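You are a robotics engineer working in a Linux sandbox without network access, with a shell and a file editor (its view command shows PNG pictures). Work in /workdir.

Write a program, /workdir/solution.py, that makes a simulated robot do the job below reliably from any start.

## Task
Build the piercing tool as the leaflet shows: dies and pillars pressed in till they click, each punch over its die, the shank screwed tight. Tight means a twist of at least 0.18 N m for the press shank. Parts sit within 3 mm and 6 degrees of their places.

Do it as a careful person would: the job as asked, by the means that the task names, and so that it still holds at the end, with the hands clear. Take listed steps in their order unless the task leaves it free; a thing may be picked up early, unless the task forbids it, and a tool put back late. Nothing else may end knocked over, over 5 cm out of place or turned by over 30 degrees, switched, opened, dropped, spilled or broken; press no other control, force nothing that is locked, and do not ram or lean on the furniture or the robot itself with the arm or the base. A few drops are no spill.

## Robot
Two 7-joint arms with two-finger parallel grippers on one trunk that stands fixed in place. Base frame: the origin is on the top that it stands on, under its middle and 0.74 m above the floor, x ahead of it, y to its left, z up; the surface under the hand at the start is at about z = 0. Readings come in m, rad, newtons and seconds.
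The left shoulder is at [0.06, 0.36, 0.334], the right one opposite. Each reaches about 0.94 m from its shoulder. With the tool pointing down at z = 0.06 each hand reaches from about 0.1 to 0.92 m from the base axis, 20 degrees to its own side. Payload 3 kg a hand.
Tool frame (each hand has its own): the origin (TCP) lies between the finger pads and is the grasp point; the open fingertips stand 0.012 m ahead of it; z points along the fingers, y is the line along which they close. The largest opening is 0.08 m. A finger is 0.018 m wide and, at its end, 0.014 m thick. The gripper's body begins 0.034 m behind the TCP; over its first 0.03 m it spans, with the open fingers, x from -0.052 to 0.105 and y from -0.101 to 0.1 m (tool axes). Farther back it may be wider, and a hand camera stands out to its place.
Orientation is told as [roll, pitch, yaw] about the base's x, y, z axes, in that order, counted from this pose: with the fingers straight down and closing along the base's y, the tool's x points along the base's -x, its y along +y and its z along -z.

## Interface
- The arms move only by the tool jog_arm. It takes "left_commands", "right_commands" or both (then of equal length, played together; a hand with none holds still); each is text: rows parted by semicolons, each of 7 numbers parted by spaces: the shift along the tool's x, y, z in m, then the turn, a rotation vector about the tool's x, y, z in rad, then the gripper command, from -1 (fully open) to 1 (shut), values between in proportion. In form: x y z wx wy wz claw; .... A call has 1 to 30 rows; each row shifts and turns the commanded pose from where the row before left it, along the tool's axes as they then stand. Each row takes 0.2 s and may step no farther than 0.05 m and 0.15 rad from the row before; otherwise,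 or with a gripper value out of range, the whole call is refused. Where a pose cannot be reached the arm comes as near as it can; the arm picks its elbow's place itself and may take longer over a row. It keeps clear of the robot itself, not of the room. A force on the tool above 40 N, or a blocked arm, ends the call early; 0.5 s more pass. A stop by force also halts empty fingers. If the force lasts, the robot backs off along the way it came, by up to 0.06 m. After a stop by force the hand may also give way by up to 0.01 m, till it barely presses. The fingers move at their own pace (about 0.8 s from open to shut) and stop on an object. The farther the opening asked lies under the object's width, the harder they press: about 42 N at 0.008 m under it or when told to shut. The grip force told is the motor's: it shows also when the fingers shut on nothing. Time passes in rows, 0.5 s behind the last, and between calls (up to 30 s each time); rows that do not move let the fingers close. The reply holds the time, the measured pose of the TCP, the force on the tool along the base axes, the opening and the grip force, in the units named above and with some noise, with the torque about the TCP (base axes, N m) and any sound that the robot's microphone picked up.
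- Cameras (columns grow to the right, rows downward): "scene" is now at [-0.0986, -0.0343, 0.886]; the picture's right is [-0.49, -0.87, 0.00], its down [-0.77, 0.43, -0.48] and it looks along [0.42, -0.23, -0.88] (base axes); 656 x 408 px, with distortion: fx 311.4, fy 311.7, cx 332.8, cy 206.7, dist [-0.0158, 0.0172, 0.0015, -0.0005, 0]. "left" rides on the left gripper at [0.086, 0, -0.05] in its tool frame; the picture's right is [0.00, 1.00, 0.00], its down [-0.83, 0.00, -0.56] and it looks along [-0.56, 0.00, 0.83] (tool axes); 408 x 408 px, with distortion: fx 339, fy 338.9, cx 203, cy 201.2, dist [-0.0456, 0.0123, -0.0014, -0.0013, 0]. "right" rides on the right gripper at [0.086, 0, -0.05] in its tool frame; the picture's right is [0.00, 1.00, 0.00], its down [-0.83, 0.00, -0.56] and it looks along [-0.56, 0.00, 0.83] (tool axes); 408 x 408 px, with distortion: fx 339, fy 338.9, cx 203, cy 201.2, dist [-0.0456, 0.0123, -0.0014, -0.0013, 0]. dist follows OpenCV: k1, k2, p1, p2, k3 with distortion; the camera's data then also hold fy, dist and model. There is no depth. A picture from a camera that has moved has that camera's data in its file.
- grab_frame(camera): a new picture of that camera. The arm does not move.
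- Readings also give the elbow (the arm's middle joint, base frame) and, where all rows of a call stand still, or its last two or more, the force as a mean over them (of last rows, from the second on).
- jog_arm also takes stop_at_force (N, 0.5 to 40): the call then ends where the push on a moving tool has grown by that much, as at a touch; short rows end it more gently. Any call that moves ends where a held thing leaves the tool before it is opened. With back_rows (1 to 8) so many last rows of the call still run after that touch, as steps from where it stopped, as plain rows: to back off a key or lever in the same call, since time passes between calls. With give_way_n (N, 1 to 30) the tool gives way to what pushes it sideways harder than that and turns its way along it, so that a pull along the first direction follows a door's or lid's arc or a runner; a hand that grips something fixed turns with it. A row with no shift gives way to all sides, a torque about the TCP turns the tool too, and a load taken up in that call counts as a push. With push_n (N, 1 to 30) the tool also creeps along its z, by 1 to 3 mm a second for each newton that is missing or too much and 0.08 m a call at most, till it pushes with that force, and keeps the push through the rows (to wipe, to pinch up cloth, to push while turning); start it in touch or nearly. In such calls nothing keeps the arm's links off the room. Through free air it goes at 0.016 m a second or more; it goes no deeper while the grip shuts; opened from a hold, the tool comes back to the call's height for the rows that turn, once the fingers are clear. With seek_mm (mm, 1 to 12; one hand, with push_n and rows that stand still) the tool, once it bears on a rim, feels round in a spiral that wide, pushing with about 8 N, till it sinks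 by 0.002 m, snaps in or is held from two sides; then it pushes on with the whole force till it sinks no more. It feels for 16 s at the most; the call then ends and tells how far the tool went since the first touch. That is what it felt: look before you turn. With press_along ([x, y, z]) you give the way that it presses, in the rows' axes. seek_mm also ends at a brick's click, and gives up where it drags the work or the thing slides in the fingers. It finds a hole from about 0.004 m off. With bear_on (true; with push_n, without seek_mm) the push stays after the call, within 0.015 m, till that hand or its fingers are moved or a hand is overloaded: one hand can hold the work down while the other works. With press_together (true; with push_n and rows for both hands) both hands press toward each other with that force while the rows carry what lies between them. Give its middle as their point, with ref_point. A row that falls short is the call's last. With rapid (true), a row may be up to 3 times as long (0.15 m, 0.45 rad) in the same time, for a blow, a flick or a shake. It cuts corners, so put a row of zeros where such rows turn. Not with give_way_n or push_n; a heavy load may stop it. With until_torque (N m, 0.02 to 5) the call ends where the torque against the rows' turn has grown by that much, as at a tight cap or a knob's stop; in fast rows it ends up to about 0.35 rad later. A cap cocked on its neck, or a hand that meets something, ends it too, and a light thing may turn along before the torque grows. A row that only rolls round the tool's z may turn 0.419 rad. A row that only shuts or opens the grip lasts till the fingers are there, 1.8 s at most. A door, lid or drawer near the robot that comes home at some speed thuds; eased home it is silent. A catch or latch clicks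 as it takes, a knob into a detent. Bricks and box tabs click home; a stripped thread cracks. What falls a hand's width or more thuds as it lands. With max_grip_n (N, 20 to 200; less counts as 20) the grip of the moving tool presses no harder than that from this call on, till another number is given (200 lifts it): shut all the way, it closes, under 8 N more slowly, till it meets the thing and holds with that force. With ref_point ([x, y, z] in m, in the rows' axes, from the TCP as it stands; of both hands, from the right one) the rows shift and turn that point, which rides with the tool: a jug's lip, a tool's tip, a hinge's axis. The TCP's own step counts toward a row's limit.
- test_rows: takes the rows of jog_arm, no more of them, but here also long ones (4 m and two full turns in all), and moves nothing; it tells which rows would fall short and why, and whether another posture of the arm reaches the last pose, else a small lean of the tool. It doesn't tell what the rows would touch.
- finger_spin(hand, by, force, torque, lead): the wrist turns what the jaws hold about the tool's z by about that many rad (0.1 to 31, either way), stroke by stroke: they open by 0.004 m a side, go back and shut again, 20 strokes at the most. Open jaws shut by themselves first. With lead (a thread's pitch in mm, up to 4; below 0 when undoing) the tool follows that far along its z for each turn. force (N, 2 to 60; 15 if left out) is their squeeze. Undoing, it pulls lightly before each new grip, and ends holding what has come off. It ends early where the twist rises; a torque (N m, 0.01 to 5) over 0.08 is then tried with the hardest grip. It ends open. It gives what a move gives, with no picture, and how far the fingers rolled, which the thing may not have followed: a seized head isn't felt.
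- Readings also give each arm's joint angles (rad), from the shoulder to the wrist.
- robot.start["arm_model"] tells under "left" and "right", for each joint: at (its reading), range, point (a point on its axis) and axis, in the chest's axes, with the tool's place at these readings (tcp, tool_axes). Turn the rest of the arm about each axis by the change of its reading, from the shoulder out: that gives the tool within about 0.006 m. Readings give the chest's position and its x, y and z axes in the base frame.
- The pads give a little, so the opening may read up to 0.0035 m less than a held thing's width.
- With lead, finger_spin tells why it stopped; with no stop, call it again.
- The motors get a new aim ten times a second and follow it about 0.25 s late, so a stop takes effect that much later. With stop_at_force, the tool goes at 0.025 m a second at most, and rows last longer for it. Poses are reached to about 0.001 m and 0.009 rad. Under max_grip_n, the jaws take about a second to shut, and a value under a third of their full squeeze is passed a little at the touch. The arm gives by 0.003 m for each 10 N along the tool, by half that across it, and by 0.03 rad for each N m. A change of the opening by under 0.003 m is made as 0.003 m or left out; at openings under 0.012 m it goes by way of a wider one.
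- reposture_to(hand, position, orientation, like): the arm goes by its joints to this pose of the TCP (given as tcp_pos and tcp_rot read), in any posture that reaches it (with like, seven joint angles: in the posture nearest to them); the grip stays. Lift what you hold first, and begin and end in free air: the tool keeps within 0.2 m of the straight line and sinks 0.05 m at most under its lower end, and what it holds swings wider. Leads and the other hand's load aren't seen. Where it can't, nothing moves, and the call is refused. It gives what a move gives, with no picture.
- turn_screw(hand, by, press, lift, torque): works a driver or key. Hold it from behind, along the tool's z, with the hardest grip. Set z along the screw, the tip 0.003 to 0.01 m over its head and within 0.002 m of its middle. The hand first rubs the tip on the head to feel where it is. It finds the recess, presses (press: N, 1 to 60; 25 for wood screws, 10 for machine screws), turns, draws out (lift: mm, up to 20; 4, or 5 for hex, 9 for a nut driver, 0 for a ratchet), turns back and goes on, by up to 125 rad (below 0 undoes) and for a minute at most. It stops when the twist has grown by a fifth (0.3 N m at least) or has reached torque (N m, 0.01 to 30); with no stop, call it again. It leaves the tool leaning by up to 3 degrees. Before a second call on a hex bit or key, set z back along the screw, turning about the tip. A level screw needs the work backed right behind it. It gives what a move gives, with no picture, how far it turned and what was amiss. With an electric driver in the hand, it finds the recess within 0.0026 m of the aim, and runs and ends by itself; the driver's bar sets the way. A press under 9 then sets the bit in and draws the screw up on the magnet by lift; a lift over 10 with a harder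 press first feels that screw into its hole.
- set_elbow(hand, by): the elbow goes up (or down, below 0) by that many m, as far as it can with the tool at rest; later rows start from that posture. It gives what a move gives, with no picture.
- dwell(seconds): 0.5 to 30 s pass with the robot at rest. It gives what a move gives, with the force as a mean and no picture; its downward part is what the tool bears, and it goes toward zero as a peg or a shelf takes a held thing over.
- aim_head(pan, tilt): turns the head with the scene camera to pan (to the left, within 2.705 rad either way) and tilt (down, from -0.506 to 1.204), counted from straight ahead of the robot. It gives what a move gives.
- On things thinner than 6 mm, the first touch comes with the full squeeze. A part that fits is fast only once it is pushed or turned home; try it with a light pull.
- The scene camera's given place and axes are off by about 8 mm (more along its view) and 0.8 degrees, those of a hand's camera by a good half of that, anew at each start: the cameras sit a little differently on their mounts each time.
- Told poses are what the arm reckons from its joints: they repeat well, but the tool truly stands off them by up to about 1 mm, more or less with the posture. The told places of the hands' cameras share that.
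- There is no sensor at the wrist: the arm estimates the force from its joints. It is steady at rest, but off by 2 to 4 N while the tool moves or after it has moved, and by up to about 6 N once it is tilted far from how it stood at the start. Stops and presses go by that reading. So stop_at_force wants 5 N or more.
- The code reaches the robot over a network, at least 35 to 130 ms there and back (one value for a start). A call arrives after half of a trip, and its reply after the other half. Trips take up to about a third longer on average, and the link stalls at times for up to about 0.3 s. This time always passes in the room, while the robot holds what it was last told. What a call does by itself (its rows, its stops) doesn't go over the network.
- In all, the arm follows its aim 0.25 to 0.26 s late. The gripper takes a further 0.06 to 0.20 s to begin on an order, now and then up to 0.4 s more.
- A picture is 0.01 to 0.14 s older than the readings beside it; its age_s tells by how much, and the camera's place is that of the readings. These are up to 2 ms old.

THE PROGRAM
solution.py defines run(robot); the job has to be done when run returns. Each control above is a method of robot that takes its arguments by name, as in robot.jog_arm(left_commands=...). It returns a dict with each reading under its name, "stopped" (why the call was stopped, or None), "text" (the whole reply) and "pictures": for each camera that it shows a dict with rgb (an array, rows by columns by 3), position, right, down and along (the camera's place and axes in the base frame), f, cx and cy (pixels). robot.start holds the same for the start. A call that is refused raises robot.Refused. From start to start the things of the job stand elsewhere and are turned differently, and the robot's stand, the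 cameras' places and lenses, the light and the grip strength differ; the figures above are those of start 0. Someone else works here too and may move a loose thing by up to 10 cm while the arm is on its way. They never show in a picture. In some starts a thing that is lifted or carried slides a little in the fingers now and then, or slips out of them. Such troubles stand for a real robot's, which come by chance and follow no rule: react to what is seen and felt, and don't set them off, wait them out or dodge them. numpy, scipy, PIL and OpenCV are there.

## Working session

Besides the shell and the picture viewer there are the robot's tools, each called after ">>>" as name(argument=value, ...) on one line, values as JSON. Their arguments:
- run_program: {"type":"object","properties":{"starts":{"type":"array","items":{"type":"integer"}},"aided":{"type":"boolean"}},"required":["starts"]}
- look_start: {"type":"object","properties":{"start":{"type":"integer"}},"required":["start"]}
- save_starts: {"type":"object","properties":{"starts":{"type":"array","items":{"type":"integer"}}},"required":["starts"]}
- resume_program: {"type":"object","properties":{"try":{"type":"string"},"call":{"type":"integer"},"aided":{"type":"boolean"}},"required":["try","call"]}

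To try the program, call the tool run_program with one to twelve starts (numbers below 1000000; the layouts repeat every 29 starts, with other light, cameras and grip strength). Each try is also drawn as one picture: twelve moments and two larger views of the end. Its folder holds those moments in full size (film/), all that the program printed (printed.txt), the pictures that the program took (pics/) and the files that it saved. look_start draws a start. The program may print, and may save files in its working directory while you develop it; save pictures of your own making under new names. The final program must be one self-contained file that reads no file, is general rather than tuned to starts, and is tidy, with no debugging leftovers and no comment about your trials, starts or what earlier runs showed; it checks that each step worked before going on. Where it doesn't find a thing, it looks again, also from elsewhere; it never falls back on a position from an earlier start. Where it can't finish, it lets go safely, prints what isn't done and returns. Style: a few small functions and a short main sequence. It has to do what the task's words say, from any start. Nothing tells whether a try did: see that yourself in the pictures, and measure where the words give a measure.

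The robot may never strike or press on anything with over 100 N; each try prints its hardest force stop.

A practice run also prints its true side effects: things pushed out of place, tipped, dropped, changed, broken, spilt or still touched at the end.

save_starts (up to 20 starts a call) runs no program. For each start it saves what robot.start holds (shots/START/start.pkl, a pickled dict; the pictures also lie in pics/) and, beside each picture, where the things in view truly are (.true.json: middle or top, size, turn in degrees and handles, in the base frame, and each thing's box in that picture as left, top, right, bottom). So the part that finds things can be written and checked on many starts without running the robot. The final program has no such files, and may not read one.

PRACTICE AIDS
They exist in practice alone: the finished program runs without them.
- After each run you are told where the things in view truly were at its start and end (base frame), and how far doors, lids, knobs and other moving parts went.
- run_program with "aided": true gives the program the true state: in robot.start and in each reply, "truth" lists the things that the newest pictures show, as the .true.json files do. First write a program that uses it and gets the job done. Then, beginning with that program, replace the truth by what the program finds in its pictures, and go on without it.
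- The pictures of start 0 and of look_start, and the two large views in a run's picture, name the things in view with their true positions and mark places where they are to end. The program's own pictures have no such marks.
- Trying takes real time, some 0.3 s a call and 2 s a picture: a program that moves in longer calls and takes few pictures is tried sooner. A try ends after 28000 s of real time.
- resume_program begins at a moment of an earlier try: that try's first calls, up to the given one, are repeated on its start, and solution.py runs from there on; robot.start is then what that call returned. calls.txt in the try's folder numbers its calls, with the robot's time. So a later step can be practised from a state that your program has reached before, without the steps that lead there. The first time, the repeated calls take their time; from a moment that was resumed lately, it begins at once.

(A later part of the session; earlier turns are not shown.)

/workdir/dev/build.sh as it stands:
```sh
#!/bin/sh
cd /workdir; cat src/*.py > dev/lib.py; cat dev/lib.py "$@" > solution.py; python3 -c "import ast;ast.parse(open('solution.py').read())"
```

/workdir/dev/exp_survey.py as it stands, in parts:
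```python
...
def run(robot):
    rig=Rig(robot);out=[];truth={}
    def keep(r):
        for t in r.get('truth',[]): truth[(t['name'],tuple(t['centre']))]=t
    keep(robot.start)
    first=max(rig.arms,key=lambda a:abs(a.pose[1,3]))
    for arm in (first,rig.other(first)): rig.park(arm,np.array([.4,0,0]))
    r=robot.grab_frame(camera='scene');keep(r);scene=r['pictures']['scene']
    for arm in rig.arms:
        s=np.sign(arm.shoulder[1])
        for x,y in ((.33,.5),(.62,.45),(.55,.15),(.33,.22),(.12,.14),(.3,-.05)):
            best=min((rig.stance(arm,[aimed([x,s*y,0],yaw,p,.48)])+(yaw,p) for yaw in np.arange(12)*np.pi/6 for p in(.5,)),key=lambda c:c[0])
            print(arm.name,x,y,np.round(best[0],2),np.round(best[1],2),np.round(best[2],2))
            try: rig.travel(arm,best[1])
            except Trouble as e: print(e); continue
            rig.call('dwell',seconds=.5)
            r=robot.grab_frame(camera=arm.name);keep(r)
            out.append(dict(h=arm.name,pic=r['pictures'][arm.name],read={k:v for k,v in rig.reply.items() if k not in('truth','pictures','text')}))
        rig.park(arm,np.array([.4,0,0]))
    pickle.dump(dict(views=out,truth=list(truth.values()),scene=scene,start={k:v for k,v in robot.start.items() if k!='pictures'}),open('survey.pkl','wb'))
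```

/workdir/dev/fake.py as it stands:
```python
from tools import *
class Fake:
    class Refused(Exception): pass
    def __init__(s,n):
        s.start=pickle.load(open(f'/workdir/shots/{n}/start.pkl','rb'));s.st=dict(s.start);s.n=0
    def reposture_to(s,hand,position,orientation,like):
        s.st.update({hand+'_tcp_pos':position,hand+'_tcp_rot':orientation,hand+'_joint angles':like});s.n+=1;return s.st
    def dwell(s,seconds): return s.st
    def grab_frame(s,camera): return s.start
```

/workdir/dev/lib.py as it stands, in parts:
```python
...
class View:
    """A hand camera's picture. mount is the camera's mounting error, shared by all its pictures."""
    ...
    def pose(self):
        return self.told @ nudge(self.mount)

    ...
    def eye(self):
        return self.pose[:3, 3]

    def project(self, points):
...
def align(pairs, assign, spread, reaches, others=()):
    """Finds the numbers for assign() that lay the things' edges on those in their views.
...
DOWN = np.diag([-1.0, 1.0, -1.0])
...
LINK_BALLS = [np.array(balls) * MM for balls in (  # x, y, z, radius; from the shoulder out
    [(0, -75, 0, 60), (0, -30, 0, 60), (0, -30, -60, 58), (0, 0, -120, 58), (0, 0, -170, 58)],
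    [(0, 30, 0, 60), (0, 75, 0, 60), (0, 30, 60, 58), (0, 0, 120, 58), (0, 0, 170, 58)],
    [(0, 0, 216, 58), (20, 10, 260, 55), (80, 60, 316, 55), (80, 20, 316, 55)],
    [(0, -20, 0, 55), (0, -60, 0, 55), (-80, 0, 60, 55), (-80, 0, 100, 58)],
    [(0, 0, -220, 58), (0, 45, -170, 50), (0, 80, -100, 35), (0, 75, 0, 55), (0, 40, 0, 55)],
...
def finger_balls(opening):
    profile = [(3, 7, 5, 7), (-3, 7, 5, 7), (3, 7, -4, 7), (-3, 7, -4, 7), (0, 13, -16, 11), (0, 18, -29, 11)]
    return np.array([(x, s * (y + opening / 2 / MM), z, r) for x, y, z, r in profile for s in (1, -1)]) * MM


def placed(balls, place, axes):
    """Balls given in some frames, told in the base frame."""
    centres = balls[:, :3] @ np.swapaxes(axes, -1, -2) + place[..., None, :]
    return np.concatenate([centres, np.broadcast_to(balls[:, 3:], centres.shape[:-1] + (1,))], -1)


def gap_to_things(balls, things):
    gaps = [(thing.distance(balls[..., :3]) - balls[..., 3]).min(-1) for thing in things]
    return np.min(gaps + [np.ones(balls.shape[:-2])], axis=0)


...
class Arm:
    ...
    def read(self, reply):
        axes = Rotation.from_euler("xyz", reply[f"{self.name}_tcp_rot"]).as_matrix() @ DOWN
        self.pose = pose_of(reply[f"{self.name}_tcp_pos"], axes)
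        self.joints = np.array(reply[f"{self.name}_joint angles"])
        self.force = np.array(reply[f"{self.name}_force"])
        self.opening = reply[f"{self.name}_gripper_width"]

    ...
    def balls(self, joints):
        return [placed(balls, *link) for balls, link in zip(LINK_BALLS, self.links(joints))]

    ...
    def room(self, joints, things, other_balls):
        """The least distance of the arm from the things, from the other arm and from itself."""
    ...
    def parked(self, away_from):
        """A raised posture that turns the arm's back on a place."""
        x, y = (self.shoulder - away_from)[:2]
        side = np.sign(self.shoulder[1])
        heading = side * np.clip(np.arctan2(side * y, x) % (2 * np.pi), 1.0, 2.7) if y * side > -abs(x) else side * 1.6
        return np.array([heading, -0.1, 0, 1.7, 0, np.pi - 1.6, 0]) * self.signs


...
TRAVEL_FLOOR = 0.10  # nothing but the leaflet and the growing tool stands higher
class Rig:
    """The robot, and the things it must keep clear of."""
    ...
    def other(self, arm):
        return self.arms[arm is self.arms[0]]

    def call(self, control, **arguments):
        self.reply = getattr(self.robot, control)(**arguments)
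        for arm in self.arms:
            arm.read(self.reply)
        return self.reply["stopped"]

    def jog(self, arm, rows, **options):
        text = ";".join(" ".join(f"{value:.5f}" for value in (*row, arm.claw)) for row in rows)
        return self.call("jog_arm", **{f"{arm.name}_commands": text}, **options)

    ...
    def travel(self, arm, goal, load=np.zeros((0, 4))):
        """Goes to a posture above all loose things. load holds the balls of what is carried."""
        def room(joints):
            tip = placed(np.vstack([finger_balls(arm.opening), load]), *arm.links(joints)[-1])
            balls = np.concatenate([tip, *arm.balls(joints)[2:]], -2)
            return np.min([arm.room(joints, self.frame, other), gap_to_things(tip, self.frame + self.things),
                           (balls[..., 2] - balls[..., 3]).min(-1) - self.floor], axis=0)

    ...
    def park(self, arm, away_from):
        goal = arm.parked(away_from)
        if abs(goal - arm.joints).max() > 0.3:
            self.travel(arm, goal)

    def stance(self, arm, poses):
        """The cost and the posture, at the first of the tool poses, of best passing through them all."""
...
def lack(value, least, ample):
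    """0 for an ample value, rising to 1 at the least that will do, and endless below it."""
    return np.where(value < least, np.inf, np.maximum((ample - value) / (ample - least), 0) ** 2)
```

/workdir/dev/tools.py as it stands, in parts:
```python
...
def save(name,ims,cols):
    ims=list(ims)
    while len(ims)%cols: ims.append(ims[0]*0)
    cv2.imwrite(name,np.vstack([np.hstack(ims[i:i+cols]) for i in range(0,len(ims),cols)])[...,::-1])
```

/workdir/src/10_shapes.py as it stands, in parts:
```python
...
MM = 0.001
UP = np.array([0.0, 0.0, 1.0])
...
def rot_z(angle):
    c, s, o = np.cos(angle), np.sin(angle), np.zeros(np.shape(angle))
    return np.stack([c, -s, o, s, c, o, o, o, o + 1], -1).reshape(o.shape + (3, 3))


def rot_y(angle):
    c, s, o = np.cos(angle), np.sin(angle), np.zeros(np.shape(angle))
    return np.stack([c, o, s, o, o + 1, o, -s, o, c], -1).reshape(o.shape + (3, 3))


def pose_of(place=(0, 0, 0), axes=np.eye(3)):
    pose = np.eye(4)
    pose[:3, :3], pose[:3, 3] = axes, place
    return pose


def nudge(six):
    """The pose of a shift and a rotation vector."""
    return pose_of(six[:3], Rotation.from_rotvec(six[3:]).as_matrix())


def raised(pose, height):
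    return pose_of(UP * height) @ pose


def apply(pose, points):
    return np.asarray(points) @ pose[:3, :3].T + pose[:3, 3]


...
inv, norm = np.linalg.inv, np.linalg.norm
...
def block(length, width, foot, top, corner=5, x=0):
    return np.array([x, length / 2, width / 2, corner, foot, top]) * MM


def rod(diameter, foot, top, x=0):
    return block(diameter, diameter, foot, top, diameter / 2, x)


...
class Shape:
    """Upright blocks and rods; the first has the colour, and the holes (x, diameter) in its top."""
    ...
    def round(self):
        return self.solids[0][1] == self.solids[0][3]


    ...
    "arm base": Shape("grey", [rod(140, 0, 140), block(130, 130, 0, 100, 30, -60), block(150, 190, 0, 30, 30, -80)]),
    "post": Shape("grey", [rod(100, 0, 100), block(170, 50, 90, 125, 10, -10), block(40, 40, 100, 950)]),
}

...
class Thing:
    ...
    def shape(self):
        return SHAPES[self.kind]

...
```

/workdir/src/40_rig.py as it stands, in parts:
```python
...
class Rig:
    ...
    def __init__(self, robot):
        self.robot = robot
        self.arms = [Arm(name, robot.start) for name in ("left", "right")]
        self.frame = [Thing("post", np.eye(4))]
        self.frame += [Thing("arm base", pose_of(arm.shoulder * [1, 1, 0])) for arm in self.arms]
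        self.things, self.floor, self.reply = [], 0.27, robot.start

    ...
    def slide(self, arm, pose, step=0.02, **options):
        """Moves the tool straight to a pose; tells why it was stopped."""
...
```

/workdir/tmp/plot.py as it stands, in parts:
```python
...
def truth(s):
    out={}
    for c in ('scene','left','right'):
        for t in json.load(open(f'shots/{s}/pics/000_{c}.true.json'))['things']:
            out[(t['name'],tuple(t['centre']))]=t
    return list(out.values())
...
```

View /workdir/tmp/a.png

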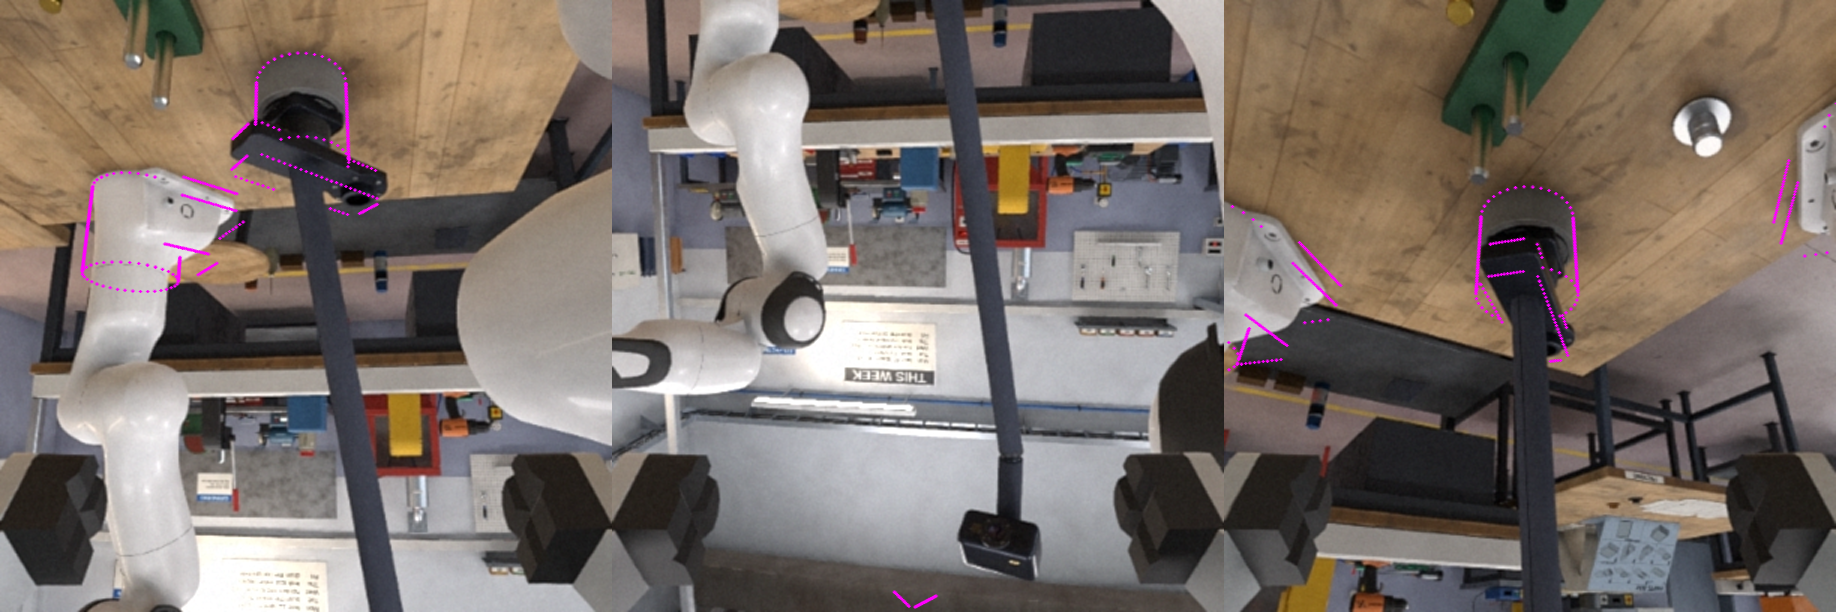

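```bash
cd /workdir; cat > tmp/t.py <<'E'
import sys; sys.path[:0]=['dev','.']
from tools import *
D=pickle.load(open('runs/006_start0/data.pkl','rb'));M,T=pickle.load(open('tmp/fit6.pkl','rb'))
for i,uv in((38,(305,180)),(38,(383,610)),(39,(345,5)),(39,(398,458)),(39,(388,545))):
    v=View(D[i]['pic'],M['right']);n=cv2.undistortPoints(np.array([[uv]],float)/1.5,v.lens,v.dist)[0,0];d=v.pose[:3,:3]@np.r_[n,1]
    print((v.eye-d*v.eye[1]/d[1]).round(3))
E
python3 tmp/t.py
```

```text
[-0.005  0.     0.118]
[-0.093  0.     0.542]
[-0.058  0.     0.285]
[-0.157 -0.     0.825]
[-0.142  0.     0.946]
```

```bash
cd /workdir; python3 - <<'E'
s=open('src/10_shapes.py').read()
s=s.replace('''    "post": Shape("grey", [rod(100, 0, 100), block(170, 50, 90, 125, 10, -10), block(40, 40, 100, 950)]),
''','''    "mast foot": Shape("grey", [rod(100, 0, 100), block(180, 50, 85, 125, 10, -12)]),
    "mast": Shape("grey", [block(50, 40, 0, 900)]),
''')
open('src/10_shapes.py','w').write(s)
s=open('src/40_rig.py').read()
s=s.replace('''[Thing("post", np.eye(4))]''','''[Thing("mast foot", np.eye(4)), Thing("mast", pose_of((-0.007, 0, 0.11), rot_y(-0.2)))]''')
open('src/40_rig.py','w').write(s)
s=open('dev/exp_survey.py').read()
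s=s.replace('''    first=max(''','''    for arm in rig.arms: rig.slide(arm,raised(arm.pose,.4-arm.pose[2,3]))
    first=max(''').replace("            print(arm.name,x,y,np.round(best[0],2),np.round(best[1],2),np.round(best[2],2))\n","")
s=s.replace("survey.pkl","survey.pkl")
open('dev/exp_survey.py','w').write(s)
E
dev/build.sh dev/exp_survey.py
```

```text
(no output)
```

>>> run_program(starts=[0,2,7,13,16,47], aided=true)

```text
start 0: the program ran to its end; ended at 91 s after 55 calls; force stops 0; side effects: none; picture: runs/007_start0/film.png
truly, at the start (base frame, m): die shoe middle [0.388, -0.192, 0.01], turned -143.0 degrees; stripper collar middle [0.573, -0.311, 0.006], turned -120.0 degrees; blue die spring middle [0.363, -0.403, 0.014], turned 98.0 degrees; stripper collar middle [0.685, -0.381, 0.006], turned -113.0 degrees; blue die spring middle [0.386, -0.501, 0.014], turned 30.0 degrees; large piercing punch middle [0.308, -0.027, 0.031], turned 152.0 degrees; small piercing punch middle [0.256, -0.02, 0.031], turned 131.0 degrees; black stripper plate middle [0.442, -0.338, 0.005], turned -55.0 degrees; orange punch plate middle [0.245, -0.343, 0.018], turned -73.0 degrees; guide pillar middle [0.157, -0.001, 0.052], turned -45.0 degrees; guide pillar middle [0.194, -0.038, 0.052], turned -45.0 degrees; large die button middle [0.275, -0.246, 0.01], turned -110.0 degrees; small die button middle [0.513, -0.248, 0.01], turned 162.0 degrees; press shank middle [0.092, -0.179, 0.018], turned -130.0 degrees; piercing tool leaflet middle [0.612, -0.075, 0.133], turned -40.0 degrees; reducer leaflet middle [0.605, 0.323, 0.133], turned 135.0 degrees
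truly, at the end (base frame, m): die shoe middle [0.388, -0.192, 0.01], turned -143.0 degrees; stripper collar middle [0.573, -0.311, 0.006], turned -120.0 degrees; blue die spring middle [0.363, -0.403, 0.014], turned 98.0 degrees; stripper collar middle [0.685, -0.381, 0.006], turned -113.0 degrees; blue die spring middle [0.386, -0.501, 0.014], turned 30.0 degrees; large piercing punch middle [0.308, -0.027, 0.031], turned 152.0 degrees; small piercing punch middle [0.256, -0.02, 0.031], turned 131.0 degrees; black stripper plate middle [0.442, -0.338, 0.005], turned -55.0 degrees; orange punch plate middle [0.245, -0.343, 0.018], turned -73.0 degrees; guide pillar middle [0.157, -0.001, 0.052], turned -45.0 degrees; guide pillar middle [0.194, -0.038, 0.052], turned -45.0 degrees; large die button middle [0.275, -0.246, 0.01], turned -110.0 degrees; small die button middle [0.513, -0.248, 0.01], turned 162.0 degrees; press shank middle [0.092, -0.179, 0.018], turned -130.0 degrees

start 2: the program ran to its end; ended at 80 s after 54 calls; force stops 0; side effects: none; picture: runs/007_start2/film.png
truly, at the start (base frame, m): die shoe middle [0.268, 0.281, 0.01], turned 56.0 degrees; blue die spring middle [0.167, 0.309, 0.014], turned -59.0 degrees; stripper collar middle [0.233, 0.096, 0.006], turned -103.0 degrees; blue die spring middle [0.438, 0.138, 0.014], turned -137.0 degrees; large piercing punch middle [0.394, 0.168, 0.031], turned -139.0 degrees; black stripper plate middle [0.111, 0.165, 0.005], turned -40.0 degrees; orange punch plate middle [0.312, 0.006, 0.018], turned 56.0 degrees; guide pillar middle [0.583, 0.389, 0.052], turned -130.0 degrees; guide pillar middle [0.549, 0.349, 0.052], turned -130.0 degrees; large die button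 middle [0.292, 0.133, 0.01], turned 59.0 degrees; small die button middle [0.518, 0.176, 0.01], turned -38.0 degrees; press shank middle [0.328, 0.464, 0.018], turned -156.0 degrees; piercing tool leaflet middle [0.521, -0.027, 0.133], turned -130.0 degrees; reducer leaflet middle [0.888, -0.04, 0.133], turned 45.0 degrees; pillar and punch holder middle [0.532, 0.329, 0.012], turned -130.0 degrees
truly, at the end (base frame, m): die shoe middle [0.268, 0.281, 0.01], turned 56.0 degrees; stripper collar middle [0.205, 0.355, 0.006], turned -57.0 degrees; blue die spring middle [0.167, 0.309, 0.014], turned -59.0 degrees; stripper collar middle [0.233, 0.096, 0.006], turned -103.0 degrees; blue die spring middle [0.438, 0.138, 0.014], turned -137.0 degrees; large piercing punch middle [0.394, 0.168, 0.031], turned -139.0 degrees; small piercing punch middle [0.257, 0.426, 0.031], turned -135.0 degrees; black stripper plate middle [0.111, 0.165, 0.005], turned -40.0 degrees; orange punch plate middle [0.312, 0.006, 0.018], turned 56.0 degrees; guide pillar middle [0.583, 0.389, 0.052], turned -130.0 degrees; guide pillar middle [0.549, 0.349, 0.052], turned -130.0 degrees; large die button middle [0.292, 0.133, 0.01], turned 59.0 degrees; small die button middle [0.518, 0.176, 0.01], turned -38.0 degrees; press shank middle [0.328, 0.464, 0.018], turned -156.0 degrees

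start 7: the program ran to its end; ended at 89 s after 56 calls; force stops 0; side effects: none; picture: runs/007_start7/film.png
truly, at the start (base frame, m): die shoe middle [0.356, -0.19, 0.01], turned 138.0 degrees; stripper collar middle [0.631, -0.368, 0.006], turned 28.0 degrees; blue die spring middle [0.687, -0.4, 0.014], turned 13.0 degrees; stripper collar middle [0.317, -0.515, 0.006], turned -61.0 degrees; blue die spring middle [0.355, -0.394, 0.014], turned 178.0 degrees; large piercing punch middle [0.199, -0.322, 0.031], turned 37.0 degrees; small piercing punch middle [0.188, -0.272, 0.031], turned 35.0 degrees; black stripper plate middle [0.443, -0.36, 0.005], turned -44.0 degrees; orange punch plate middle [0.526, -0.28, 0.018], turned 15.0 degrees; guide pillar middle [0.138, 0.012, 0.052], turned -46.0 degrees; guide pillar middle [0.174, -0.025, 0.052], turned -46.0 degrees; large die button middle [0.298, -0.272, 0.01], turned -166.0 degrees; small die button middle [0.337, -0.052, 0.01], turned 174.0 degrees; press shank middle [0.149, -0.163, 0.018], turned 122.0 degrees; piercing tool leaflet middle [0.571, -0.021, 0.133], turned -48.0 degrees; reducer leaflet middle [0.605, 0.323, 0.133], turned 135.0 degrees
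truly, at the end (base frame, m): die shoe middle [0.356, -0.19, 0.01], turned 138.0 degrees; stripper collar middle [0.631, -0.368, 0.006], turned 28.0 degrees; blue die spring middle [0.687, -0.4, 0.014], turned 13.0 degrees; stripper collar middle [0.317, -0.515, 0.006], turned -61.0 degrees; blue die spring middle [0.355, -0.394, 0.014], turned 178.0 degrees; large piercing punch middle [0.199, -0.322, 0.031], turned 37.0 degrees; small piercing punch middle [0.188, -0.272, 0.031], turned 35.0 degrees; black stripper plate middle [0.443, -0.36, 0.005], turned -44.0 degrees; orange punch plate middle [0.526, -0.28, 0.018], turned 15.0 degrees; guide pillar middle [0.138, 0.012, 0.052], turned -46.0 degrees; guide pillar middle [0.174, -0.025, 0.052], turned -46.0 degrees; large die button middle [0.298, -0.272, 0.01], turned -166.0 degrees; small die button middle [0.337, -0.052, 0.01], turned 174.0 degrees; press shank middle [0.149, -0.163, 0.018], turned 122.0 degrees

start 13: the program ran to its end; ended at 93 s after 56 calls; force stops 0; side effects: none; picture: runs/007_start13/film.png
truly, at the start (base frame, m): die shoe middle [0.251, 0.34, 0.01], turned -120.0 degrees; stripper collar middle [0.301, -0.019, 0.006], turned -153.0 degrees; blue die spring middle [0.281, 0.118, 0.014], turned -103.0 degrees; stripper collar middle [0.338, 0.281, 0.006], turned 47.0 degrees; blue die spring middle [0.332, 0.053, 0.014], turned 14.0 degrees; large piercing punch middle [0.57, 0.306, 0.031], turned -80.0 degrees; small piercing punch middle [0.357, 0.217, 0.031], turned -59.0 degrees; black stripper plate middle [0.185, 0.054, 0.005], turned 70.0 degrees; orange punch plate middle [0.498, 0.213, 0.018], turned 54.0 degrees; guide pillar middle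 [0.564, 0.409, 0.052], turned -135.0 degrees; guide pillar middle [0.528, 0.372, 0.052], turned -135.0 degrees; large die button middle [0.472, 0.52, 0.01], turned 127.0 degrees; small die button middle [0.471, 0.416, 0.01], turned 118.0 degrees; press shank middle [0.37, 0.446, 0.018], turned -91.0 degrees; piercing tool leaflet middle [0.53, 0.0, 0.133], turned -134.0 degrees; pillar and punch holder middle [0.509, 0.354, 0.012], turned -135.0 degrees
truly, at the end (base frame, m): die shoe middle [0.251, 0.34, 0.01], turned -120.0 degrees; stripper collar middle [0.301, -0.019, 0.006], turned -153.0 degrees; blue die spring middle [0.281, 0.118, 0.014], turned -103.0 degrees; stripper collar middle [0.338, 0.281, 0.006], turned 47.0 degrees; blue die spring middle [0.332, 0.053, 0.014], turned 14.0 degrees; large piercing punch middle [0.57, 0.306, 0.031], turned -80.0 degrees; small piercing punch middle [0.357, 0.217, 0.031], turned -59.0 degrees; black stripper plate middle [0.185, 0.054, 0.005], turned 70.0 degrees; orange punch plate middle [0.498, 0.213, 0.018], turned 54.0 degrees; guide pillar middle [0.564, 0.409, 0.052], turned -135.0 degrees; guide pillar middle [0.528, 0.372, 0.052], turned -135.0 degrees; large die button middle [0.472, 0.52, 0.01], turned 127.0 degrees; small die button middle [0.471, 0.416, 0.01], turned 118.0 degrees; press shank middle [0.37, 0.446, 0.018], turned -91.0 degrees

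start 16: the program ran to its end; ended at 88 s after 55 calls; force stops 0; side effects: none; picture: runs/007_start16/film.png
truly, at the start (base frame, m): die shoe middle [0.13, 0.171, 0.01], turned 35.0 degrees; stripper collar middle [0.338, -0.372, 0.006], turned 82.0 degrees; blue die spring middle [-0.011, -0.091, 0.014], turned -137.0 degrees; stripper collar middle [0.165, -0.069, 0.006], turned 98.0 degrees; blue die spring middle [0.345, -0.297, 0.014], turned -67.0 degrees; large piercing punch middle [0.223, 0.003, 0.031], turned -77.0 degrees; small piercing punch middle [0.231, -0.053, 0.031], turned 129.0 degrees; black stripper plate middle [0.183, -0.194, 0.005], turned -104.0 degrees; orange punch plate middle [0.37, -0.191, 0.018], turned 89.0 degrees; guide pillar middle [0.261, 0.282, 0.052], turned -89.0 degrees; guide pillar middle [0.262, 0.23, 0.052], turned -89.0 degrees; large die button middle [0.315, 0.002, 0.01], turned 57.0 degrees; small die button middle [0.373, 0.252, 0.01], turned 148.0 degrees; press shank middle [0.378, 0.189, 0.018], turned -176.0 degrees; piercing tool leaflet middle [0.559, -0.004, 0.133], turned -88.0 degrees; reducer leaflet middle [0.856, 0.2, 0.133], turned 90.0 degrees
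truly, at the end (base frame, m): die shoe middle [0.13, 0.171, 0.01], turned 35.0 degrees; stripper collar middle [0.338, -0.372, 0.006], turned 82.0 degrees; blue die spring middle [-0.011, -0.091, 0.014], turned -137.0 degrees; stripper collar middle [0.165, -0.069, 0.006], turned 98.0 degrees; blue die spring middle [0.345, -0.297, 0.014], turned -67.0 degrees; large piercing punch middle [0.223, 0.003, 0.031], turned -77.0 degrees; small piercing punch middle [0.231, -0.053, 0.031], turned 129.0 degrees; black stripper plate middle [0.183, -0.194, 0.005], turned -104.0 degrees; orange punch plate middle [0.37, -0.191, 0.018], turned 89.0 degrees; guide pillar middle [0.261, 0.282, 0.052], turned -89.0 degrees; guide pillar middle [0.262, 0.23, 0.052], turned -89.0 degrees; large die button middle [0.315, 0.002, 0.01], turned 57.0 degrees; small die button middle [0.373, 0.252, 0.01], turned 148.0 degrees; press shank middle [0.378, 0.189, 0.018], turned -176.0 degrees

start 47: the program ran to its end; ended at 80 s after 54 calls; force stops 0; side effects: none; picture: runs/007_start47/film.png
truly, at the start (base frame, m): die shoe middle [0.418, 0.199, 0.01], turned -47.0 degrees; stripper collar middle [0.251, 0.023, 0.006], turned -107.0 degrees; blue die spring middle [0.24, 0.089, 0.014], turned 118.0 degrees; stripper collar middle [0.299, 0.353, 0.006], turned 154.0 degrees; blue die spring middle [0.147, 0.012, 0.014], turned -77.0 degrees; large piercing punch middle [0.575, 0.295, 0.031], turned -149.0 degrees; small piercing punch middle [0.152, 0.168, 0.031], turned -102.0 degrees; black stripper plate middle [0.194, 0.41, 0.005], turned 117.0 degrees; orange punch plate middle [-0.006, 0.192, 0.018], turned 114.0 degrees; guide pillar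 middle [0.568, 0.404, 0.052], turned -131.0 degrees; guide pillar middle [0.534, 0.364, 0.052], turned -131.0 degrees; large die button middle [0.527, 0.255, 0.01], turned 46.0 degrees; small die button middle [0.502, 0.537, 0.01], turned -163.0 degrees; press shank middle [0.313, 0.437, 0.018], turned -72.0 degrees; piercing tool leaflet middle [0.622, 0.088, 0.133], turned -136.0 degrees; pillar and punch holder middle [0.517, 0.345, 0.012], turned -131.0 degrees
truly, at the end (base frame, m): die shoe middle [0.418, 0.199, 0.01], turned -47.0 degrees; stripper collar middle [0.251, 0.023, 0.006], turned -107.0 degrees; blue die spring middle [0.24, 0.089, 0.014], turned 118.0 degrees; stripper collar middle [0.299, 0.353, 0.006], turned 154.0 degrees; blue die spring middle [0.147, 0.012, 0.014], turned -77.0 degrees; large piercing punch middle [0.575, 0.295, 0.031], turned -149.0 degrees; small piercing punch middle [0.152, 0.168, 0.031], turned -102.0 degrees; black stripper plate middle [0.194, 0.41, 0.005], turned 117.0 degrees; orange punch plate middle [-0.006, 0.192, 0.018], turned 114.0 degrees; guide pillar middle [0.568, 0.404, 0.052], turned -131.0 degrees; guide pillar middle [0.534, 0.364, 0.052], turned -131.0 degrees; large die button middle [0.527, 0.255, 0.01], turned 46.0 degrees; small die button middle [0.502, 0.537, 0.01], turned -163.0 degrees; press shank middle [0.313, 0.437, 0.018], turned -72.0 degrees
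```

```bash
cd /workdir; cat runs/007*/printed.txt
python3 - <<'E'
import sys; sys.path[:0]=['dev']
from tools import *
ims=[]
for s,idx in((2,range(0,12,1)),):
    D=pickle.load(open(f'runs/007_start{s}/survey.pkl','rb'))
    ims+=[D['views'][i]['pic']['rgb'] for i in idx]
for s,i in((7,9),(13,3),(47,3)):
    ims.append(pickle.load(open(f'runs/007_start{s}/survey.pkl','rb'))['views'][i]['pic']['rgb'])
save('tmp/a.png',[cv2.resize(i,(360,360),interpolation=cv2.INTER_AREA) for i in ims],5)
E
```

```text
(no output)
```

View /workdir/tmp/a.png

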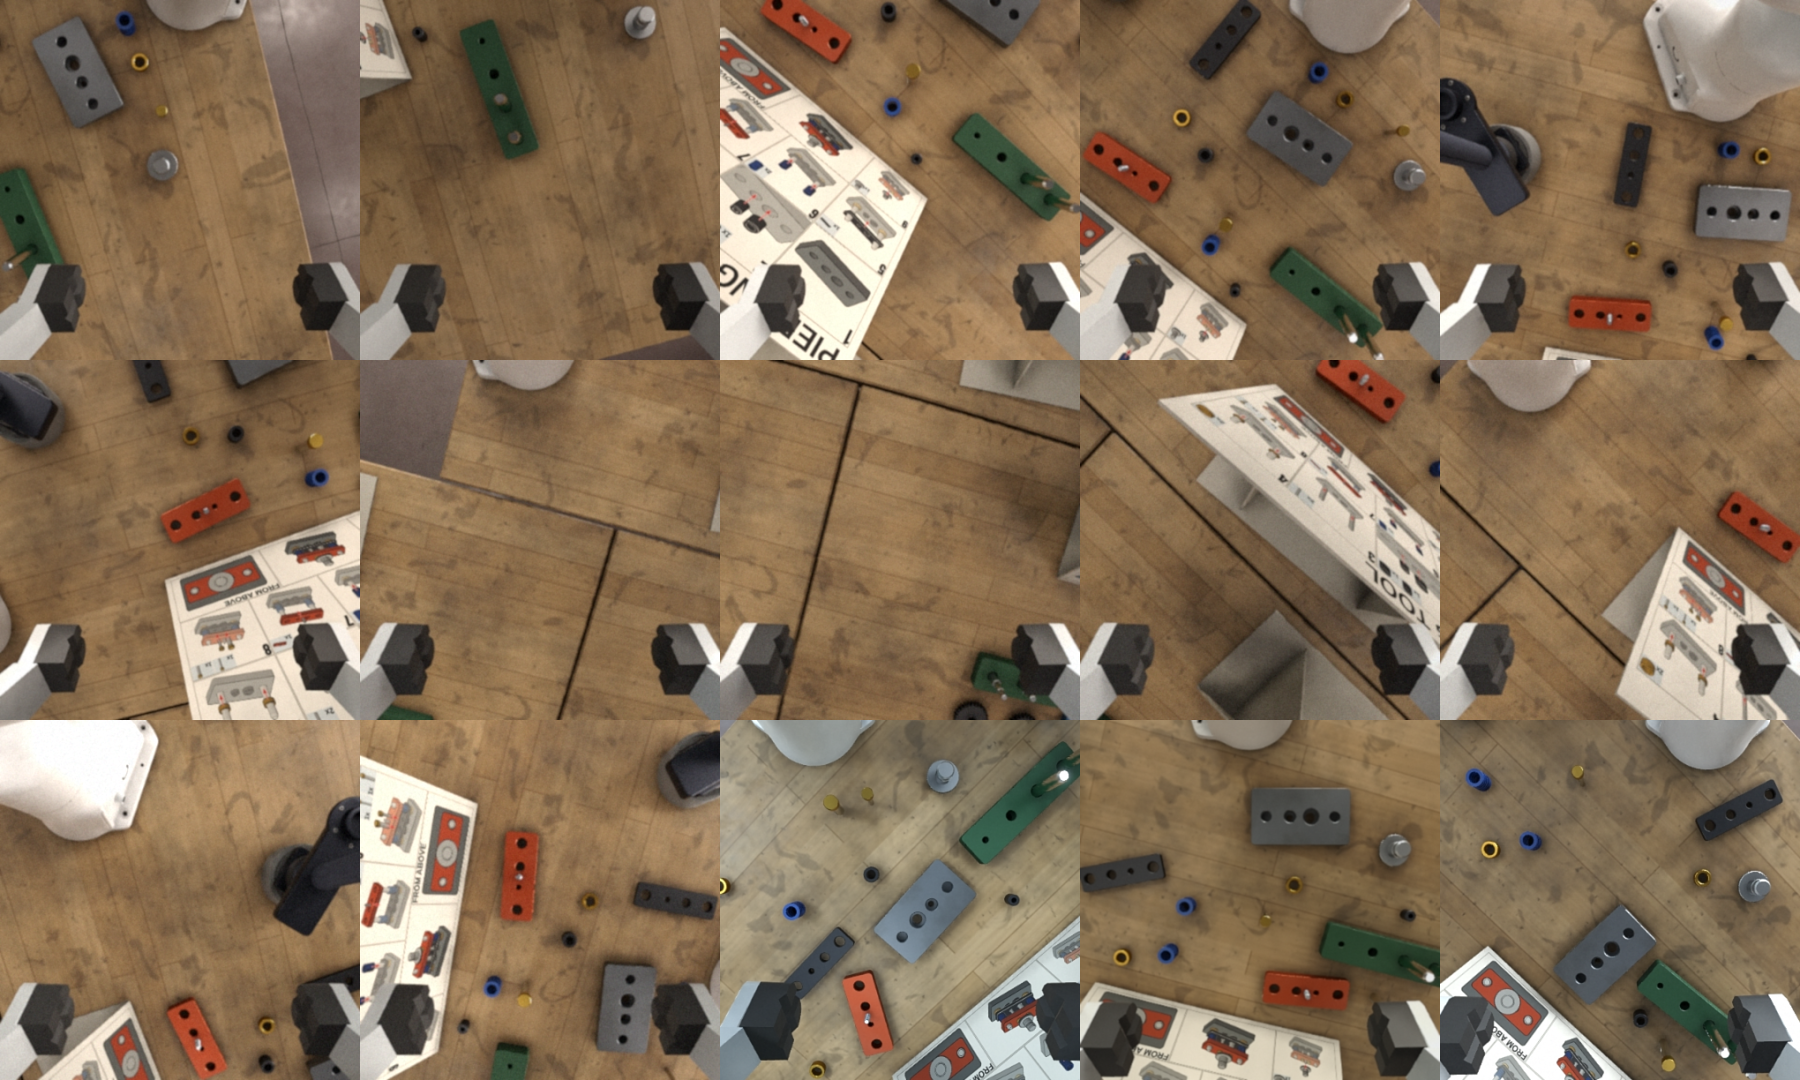

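```bash
cd /workdir; cat > dev/exp_phys.py <<'E'
import pickle,time
N={'die shoe':'shoe','black stripper plate':'stripper','blue die spring':'spring','orange punch plate':'punch plate','stripper collar':'collar','pillar and punch holder':'holder','guide pillar':'pillar','large die button':'large die','small die button':'small die','large piercing punch':'large punch','small piercing punch':'small punch','press shank':'shank'}
GRIP={'large die':(24,20),'small die':(18,20),'collar':(26,14.5),'spring':(26,24),'pillar':(16,80),'large punch':(20,65.5),'small punch':(16,65.5),'stripper':(40,14),'punch plate':(50,16),'shank':(25,24)}
LOG=[]
def say(rig,arm,tag):
    r=rig.reply;h=arm.name
    extra={k:v for k,v in r.items() if not any(k.startswith(p) for p in('left_','right_','chest','head','text','time','truth','pictures','left joints','right joints')) and v is not None}
    print('  ',tag,'t%.0f'%r['time'],(arm.pose[:3,3]*1e3).round(1),'F',arm.force,'T',r[h+'_ft_torque'],'w %.1f'%(arm.opening*1e3),r[h+'_grasp_force'],extra)
def look(rig,arm,tag):
    rig.call('dwell',seconds=.5)
    r=rig.robot.grab_frame(camera=arm.name);v=View(r['pictures'][arm.name],arm.mount)
    v.tool=arm.pose.copy();v.truth=r['truth']
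    v.told[:3,3]=arm.pose[:3,3]+v.told[:3,:3]@np.array([0,-.0423,-.0908])
    for s in(1,-1):
        box=[(x,s*(arm.opening/2+y),z) for x in(-.014,.014) for y in(-.004,.03) for z in(-.03,.016)]
        cv2.fillConvexPoly(v.free.view(np.uint8),cv2.convexHull(v.project(apply(arm.pose,box)).astype(np.int32)),0)
    LOG.append(dict(tag=tag,h=arm.name,pic=r['pictures'][arm.name],tool=arm.pose.copy(),opening=arm.opening,mount=arm.mount.copy(),truth=r['truth'],things=[(t.kind,t.pose.copy()) for t in rig.things]))
    return v
def refit(view,group,others,reaches=(6,3,2)):
    P=[t.pose.copy() for t in group]
    def assign(x):
        m=P[0]@nudge([x[0],x[1],0,0,0,x[2]])@inv(P[0])
        for t,p in zip(group,P): t.pose=m@p
    return align([(view,t) for t in group],assign,np.array([.003,.003,.03]),reaches,others)
def settle(rig,arm,pose):
    rig.slide(arm,pose)
    e=[]
    for _ in range(3):
        e.append(((arm.pose[:3,3]-pose[:3,3])*1e3).round(1).tolist())
        if norm(arm.pose[:3,3]-pose[:3,3])<.0003: break
        rig.slide(arm,pose)
    print('   settle',e,((arm.pose[:3,3]-pose[:3,3])*1e3).round(1),Rotation.from_matrix(arm.pose[:3,:3]@pose[:3,:3].T).as_rotvec().round(4))
def claw(rig,arm,w):
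    arm.claw=float(np.clip(1-w/.04,-1,1));rig.jog(arm,[np.zeros(6)])
def calibrate(rig,arm):
    best=(np.inf,)
    for t in rig.things:
        if t.kind in('shoe','stripper','punch plate'):
            c=0;Q=[]
            for z in(.14,.24):
                k,q=rig.stance(arm,[pose_of(t.place+UP*z,rot_z(np.arctan2(*(t.place-arm.shoulder)[1::-1]))@DOWN)]);c+=k
                if q is not None: Q+=[np.r_[q[:6],a] for a in(-2.9,-.8,1.3)[::1 if z<.2 else -1]]
            if np.isfinite(c):
                o=rig.other(arm);c+=lack(arm.room(np.array(Q),rig.frame,np.vstack(o.balls(o.parked(t.place)))).min(),.02,.06)-.3*(t.kind=='shoe')
                if c<best[0]: best=(c,t,Q)
    _,t,Q=best;rig.park(rig.other(arm),t.place);V=[]
    for q in Q: rig.travel(arm,q);V.append(look(rig,arm,'cal'))
    P=t.pose.copy()
    def assign(x): arm.mount[:]=x[:6];t.pose=P@nudge([x[6],x[7],0,0,0,x[8]])
    x=align([(v,t) for v in V],assign,np.array([.005]*3+[.01]*3+[.003,.003,.03]),(20,12,6,3,2))
    print('cal',arm.name,t.kind,(x*1e3).round(2),[ (refit(v,[Thing(t.kind,t.pose)],())[:2]*1e3).round(2).tolist() for v in V])
def best_stance(rig,arm,pose,G,sym,things,opening,hang,lift=0):
    best=(np.inf,None,None)
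    for a in sym:
        tool=pose@pose_of(axes=rot_z(a))@G
        if lift: tool=raised(tool,lift)
        hover=raised(tool,max(.05,.125+hang-tool[2,3]))
        line=np.linspace(tool[:3,3],hover[:3,3],5)
        g=gap_to_things(placed(np.vstack([LINK_BALLS[6],finger_balls(opening)]),line,tool[:3,:3]),things).min()
        c=3*lack(g,.001,.015)
        if c<best[0]:
            k,q=rig.stance(arm,[hover,tool])
            if c+k<best[0]: best=(c+k,q,a)
    return best
def run(robot):
    rig=Rig(robot);truth={}
    for arm in rig.arms: rig.slide(arm,raised(arm.pose,.4-arm.pose[2,3]))
    for arm in rig.arms: rig.park(arm,np.array([.4,0,0]))
    for t in robot.start['truth']+robot.grab_frame(camera='scene')['truth']: truth[(t['name'],tuple(t['centre']))]=t
    for t in truth.values():
        P=pose_of(t['centre'][:2]+[t['foot_top_z'][0]],rot_z(np.radians(t['yaw'])))
        if t['name'] in N: rig.things.append(Thing(N[t['name']],P))
        elif 'leaflet' in t['name']: rig.frame.append(Thing('leaflet',P@nudge([0,-.022,.133,1.06,0,0])))
    rig.floor=TRAVEL_FLOOR
    try: build(rig)
    finally: pickle.dump(LOG,open('log.pkl','wb'))
def build(rig):
    shoe=[t for t in rig.things if t.kind=='shoe'][0];done=[shoe];cal=set()
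    for kind,x,entry,seat in(('large die',-16,20,8),('small die',16,20,8),('pillar',-52,20,2),('pillar',52,20,2),('collar',-52,96,20),('collar',52,96,20),('stripper',0,96,32),('spring',-52,96,42),('spring',52,96,42),('punch plate',0,96,70),('large punch',-16,86,34),('small punch',16,86,34),('shank',0,106,96)):
        part=[t for t in rig.things if t.kind==kind and t not in done][0];w,h=np.array(GRIP[kind])*MM
        others=[t for t in rig.things if t is not part];goal=lambda z:shoe.pose@pose_of((x*MM,0,z*MM));opts=[]
        rel={'collar':54,'stripper':42,'spring':44}.get(kind,max(seat,12) if 'die' in kind else seat)
        for arm in rig.arms:
          for yaw0 in((0,) if part.shape.round else(0,np.pi)):
            for pitch in(0,.3,-.3):
                G=pose_of(UP*(h+abs(pitch)*.009),rot_z(yaw0)@rot_y(pitch)@DOWN);sym=np.arange(24)*np.pi/12 if part.shape.round else[0]
                a=best_stance(rig,arm,part.pose,G,sym,others,w+.016,h);b=best_stance(rig,arm,goal(rel),G,sym,others,w+.01,h)
                opts.append((a[0]+b[0]+3*abs(pitch),arm,G,a,b,pitch))
        c,arm,G,a,b,pitch=min(opts,key=lambda o:o[0]);print('==',kind,arm.name,'cost %.2f'%c,pitch)
        if arm.name not in cal: claw(rig,arm,.08);calibrate(rig,arm);cal.add(arm.name)
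        rig.park(rig.other(arm),part.place);claw(rig,arm,.08);rig.travel(arm,a[1]);hover=arm.pose.copy()
        A=part.pose[:3,:3].copy()
        def grasp():
            if part.shape.round: part.pose[:3,:3]=A
            return part.pose@pose_of(axes=rot_z(a[2]))@G
        print('   fit',(refit(look(rig,arm,kind+' hover'),[part],others,(10,5,3,2))*1e3).round(2))
        rig.slide(arm,raised(grasp(),max(.03,part.shape.height-h+.025)))
        print('   fit',(refit(look(rig,arm,kind+' near'),[part],others)*1e3).round(2))
        claw(rig,arm,w+.016);settle(rig,arm,grasp());say(rig,arm,'down');claw(rig,arm,0);say(rig,arm,'shut')
        look(rig,arm,kind+' held');rig.slide(arm,raised(arm.pose,hover[2,3]-arm.pose[2,3]));say(rig,arm,'lift')
        rig.things.remove(part);rig.travel(arm,b[1]);say(rig,arm,'carried');hover=arm.pose.copy()
        held=lambda:[Thing(kind,arm.pose@inv(G))]
        tool=lambda z:goal(z)@pose_of(axes=rot_z(b[2]))@G
        print('   shoe',(refit(look(rig,arm,kind+' over'),done,done+held(),(10,5,3,2))*1e3).round(2))
        settle(rig,arm,tool(entry+8))
        print('   shoe',(refit(look(rig,arm,kind+' close'),done,done+held())*1e3).round(2))
        settle(rig,arm,tool(entry+3));foot=lambda:'foot %.1f'%((arm.pose[2,3]-G[2,3])*1e3)
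        say(rig,arm,foot());rig.slide(arm,tool(rel-(0 if kind in('collar','stripper','spring') else 1)),step=.003,stop_at_force=8);say(rig,arm,foot())
        along=(arm.pose[:3,:3].T@-UP).tolist()
        if kind=='pillar' or (arm.pose[2,3]-G[2,3]>entry*MM-.002 and kind!='shank'):
            rig.jog(arm,[np.zeros(6)]*5,push_n=10,press_along=along);say(rig,arm,'push10 '+foot())
        if arm.pose[2,3]-G[2,3]>entry*MM-.003 and kind!='shank':
            rig.jog(arm,[np.zeros(6)]*2,push_n=12,seek_mm=3,press_along=along);say(rig,arm,'seek '+foot())
        if kind=='pillar':
            for f in(15,22,30): rig.jog(arm,[np.zeros(6)]*10,push_n=f,press_along=along);say(rig,arm,f'push{f} '+foot())
        if kind=='shank':
            for k in range(3):
                rig.call('finger_spin',hand=arm.name,by=12,force=30,torque=.25,lead=1.25);say(rig,arm,'spin '+foot());print(rig.reply['text'][-400:])
                look(rig,arm,'spun')
        claw(rig,arm,w+.012);say(rig,arm,'open')
        if 'die' in kind:
            rig.slide(arm,raised(arm.pose,.025));claw(rig,arm,0);rig.slide(arm,raised(arm.pose,-.025),step=.003,stop_at_force=6);say(rig,arm,'touch')
            for f in(10,15,22,30): rig.jog(arm,[np.zeros(6)]*10,push_n=f,press_along=along);say(rig,arm,f'push{f}')
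        rig.slide(arm,raised(arm.pose,max(.15,hover[2,3])-arm.pose[2,3]));claw(rig,arm,.08)
        part.pose=goal(seat);rig.things.append(part);done.append(part)
        v=look(rig,arm,kind+' after');print('   truth',[(t['centre'],t['foot_top_z'],t['tilt'],t['yaw']) for t in v.truth if N.get(t['name']) in(kind,'shoe')])
E
python3 - <<'E'
import numpy as np
T=np.array([[0,-.8272,-.5619],[1,0,0],[0,-.5619,.8272]]);print(T.T@[.086,0,-.0513])
E
dev/build.sh dev/exp_phys.py
```

```text
[ 0.         -0.04231373 -0.09075876]
```

>>> run_program(starts=[9], aided=true)

```text
start 9: the program crashed; ended at 542 s after 373 calls; force stops 1, the hardest at 40 N; side effects: none; picture: runs/008_start9/film.png
truly, at the start (base frame, m): die shoe middle [0.341, -0.234, 0.01], turned -58.0 degrees; stripper collar middle [0.678, -0.362, 0.006], turned 156.0 degrees; stripper collar middle [0.4, -0.498, 0.006], turned 19.0 degrees; blue die spring middle [0.574, -0.493, 0.014], turned -54.0 degrees; large piercing punch middle [0.19, -0.23, 0.031], turned 71.0 degrees; small piercing punch middle [0.271, -0.445, 0.031], turned 166.0 degrees; black stripper plate middle [0.41, -0.425, 0.005], turned -40.0 degrees; orange punch plate middle [0.514, -0.335, 0.018], turned -19.0 degrees; guide pillar middle [0.187, 0.037, 0.052], turned -52.0 degrees; guide pillar middle [0.219, -0.004, 0.052], turned -52.0 degrees; large die button middle [0.24, -0.325, 0.01], turned -77.0 degrees; small die button middle [0.453, -0.168, 0.01], turned -58.0 degrees; press shank middle [0.009, -0.129, 0.018], turned 65.0 degrees; piercing tool leaflet middle [0.569, -0.026, 0.133], turned -49.0 degrees; pillar and punch holder middle [0.235, -0.024, 0.012], turned -52.0 degrees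; reducer leaflet middle [0.605, 0.323, 0.133], turned 135.0 degrees
truly, at the end (base frame, m): die shoe middle [0.336, -0.219, 0.01], turned -61.0 degrees; stripper collar middle [0.31, -0.174, 0.026], turned -156.0 degrees; blue die spring middle [0.236, -0.516, 0.014], turned -123.0 degrees; stripper collar middle [0.418, -0.559, 0.006], turned 23.0 degrees; blue die spring middle [0.417, -0.295, 0.013], turned -101.0 degrees; large piercing punch middle [0.19, -0.23, 0.031], turned 71.0 degrees; small piercing punch middle [0.271, -0.445, 0.031], turned 166.0 degrees; black stripper plate middle [0.329, -0.215, 0.065], turned -66.0 degrees; orange punch plate middle [0.515, -0.335, 0.018], turned -19.0 degrees; guide pillar middle [0.31, -0.174, 0.051], turned 60.0 degrees; guide pillar middle [0.444, -0.304, 0.008], turned 161.0 degrees; large die button middle [0.328, -0.207, 0.024], turned -7.0 degrees; small die button middle [0.344, -0.233, 0.019], turned 179.0 degrees; press shank middle [0.009, -0.129, 0.018], turned 65.0 degrees; pillar and punch holder middle [0.235, -0.025, 0.012], turned -52.0 degrees; piercing tool leaflet middle [0.569, -0.026, 0.133], turned -49.0 degrees
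    27. ] F [ 2.9  0.3 -0.2] T [-0.14, 0.22, 0.04] w 25.0 41.2 {'stops so far': '1, the hardest at 40 N'}
   lift t505 [ 572.2 -492.8  148.5] F [ 1.  -1.4 -2. ] T [-0.08, 0.07, -0.11] w 25.0 40.8 {'stops so far': '1, the hardest at 40 N'}
   carried t511 [ 313.8 -191.1  148.4] F [2.4 0.6 0.3] T [-0.07, 0.01, -0.01] w 25.0 40.9 {'stops so far': '1, the hardest at 40 N'}
   shoe [ -0.28   0.13 -42.93]
   settle [[-0.0, 0.9, 3.8], [0.3, 1.3, 3.0], [0.6, 1.3, 2.3]] [ 1.6 -2.7 -2.5] [-0.0171 -0.0029  0.0011]
   shoe [ -1.58  -0.32 -18.  ]
   settle [[-0.9, -0.8, -1.3], [-1.4, -0.4, -0.6], [-0.9, -0.1, -0.6]] [-0.3 -0.1 -0.3] [0.0049 0.005  0.003 ]
   foot 98.7 t520 [ 315.4 -188.3  125.4] F [ 3.2 -6.3  1.3] T [-0.29, 0.21, -0.11] w 25.0 41.7 {'stops so far': '1, the hardest at 40 N'}
   foot 97.5 t522 [ 315.5 -188.4  124.2] F [ 3.4 -5.4  3.8] T [-0.14, 0.18, -0.04] w 25.0 40.8 {'stopped': "stopped in row 3 (right hand): the force on the tool changed by as much as was asked; the commanded pose now lies on the row's line, as far along as the tool got", 'stops so far': '1, the hardest at 40 N', 'stopped in row 3 (right hand)': "the force on the tool changed by as much as was asked; the commanded pose now lies on the row's line, as far along as the tool got"}
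   push10 foot 97.4 t523 [ 315.9 -188.   124.1] F [ 0.2 -9.6 11.5] T [-0.19, 0.28, 0.01] w 25.0 41.6 {'stops so far': '1, the hardest at 40 N'}
   seek foot 92.5 t537 [ 318.6 -196.3  119.2] F [ 2.6 -4.   8.7] T [0.23, 0.15, -0.14] w 24.8 41.4 {'the right tool went since the first touch': [0.0027, -0.0084, -0.0048], 'stops so far': '1, the hardest at 40 N'}
   open t538 [ 320.2 -197.9  119.6] F [ 5.1 -6.1  1.7] T [-0.05, 0.1, -0.05] w 37.2 0.2 {'stops so far': '1, the hardest at 40 N'}
   truth [([0.336, -0.219, 0.01], [0.0, 0.02], 0, -61.0), ([0.236, -0.516, 0.014], [0.0, 0.028], 0, -123.0), ([0.417, -0.295, 0.013], [-0.002, 0.028], 90, -101.0)]
Traceback (most recent call last):
  File "solution.py", line 573, in run
    try: build(rig)
         ~~~~~^^^^^
  File "solution.py", line 578, in build
    part=[t for t in rig.things if t.kind==kind and t not in done][0];w,h=np.array(GRIP[kind])*MM
         ~~~~~~~~~~~~~~~~~~~~~~~~~~~~~~~~~~~~~~~~~~~~~~~~~~~~~~~~~^^^
IndexError: list index out of range
```

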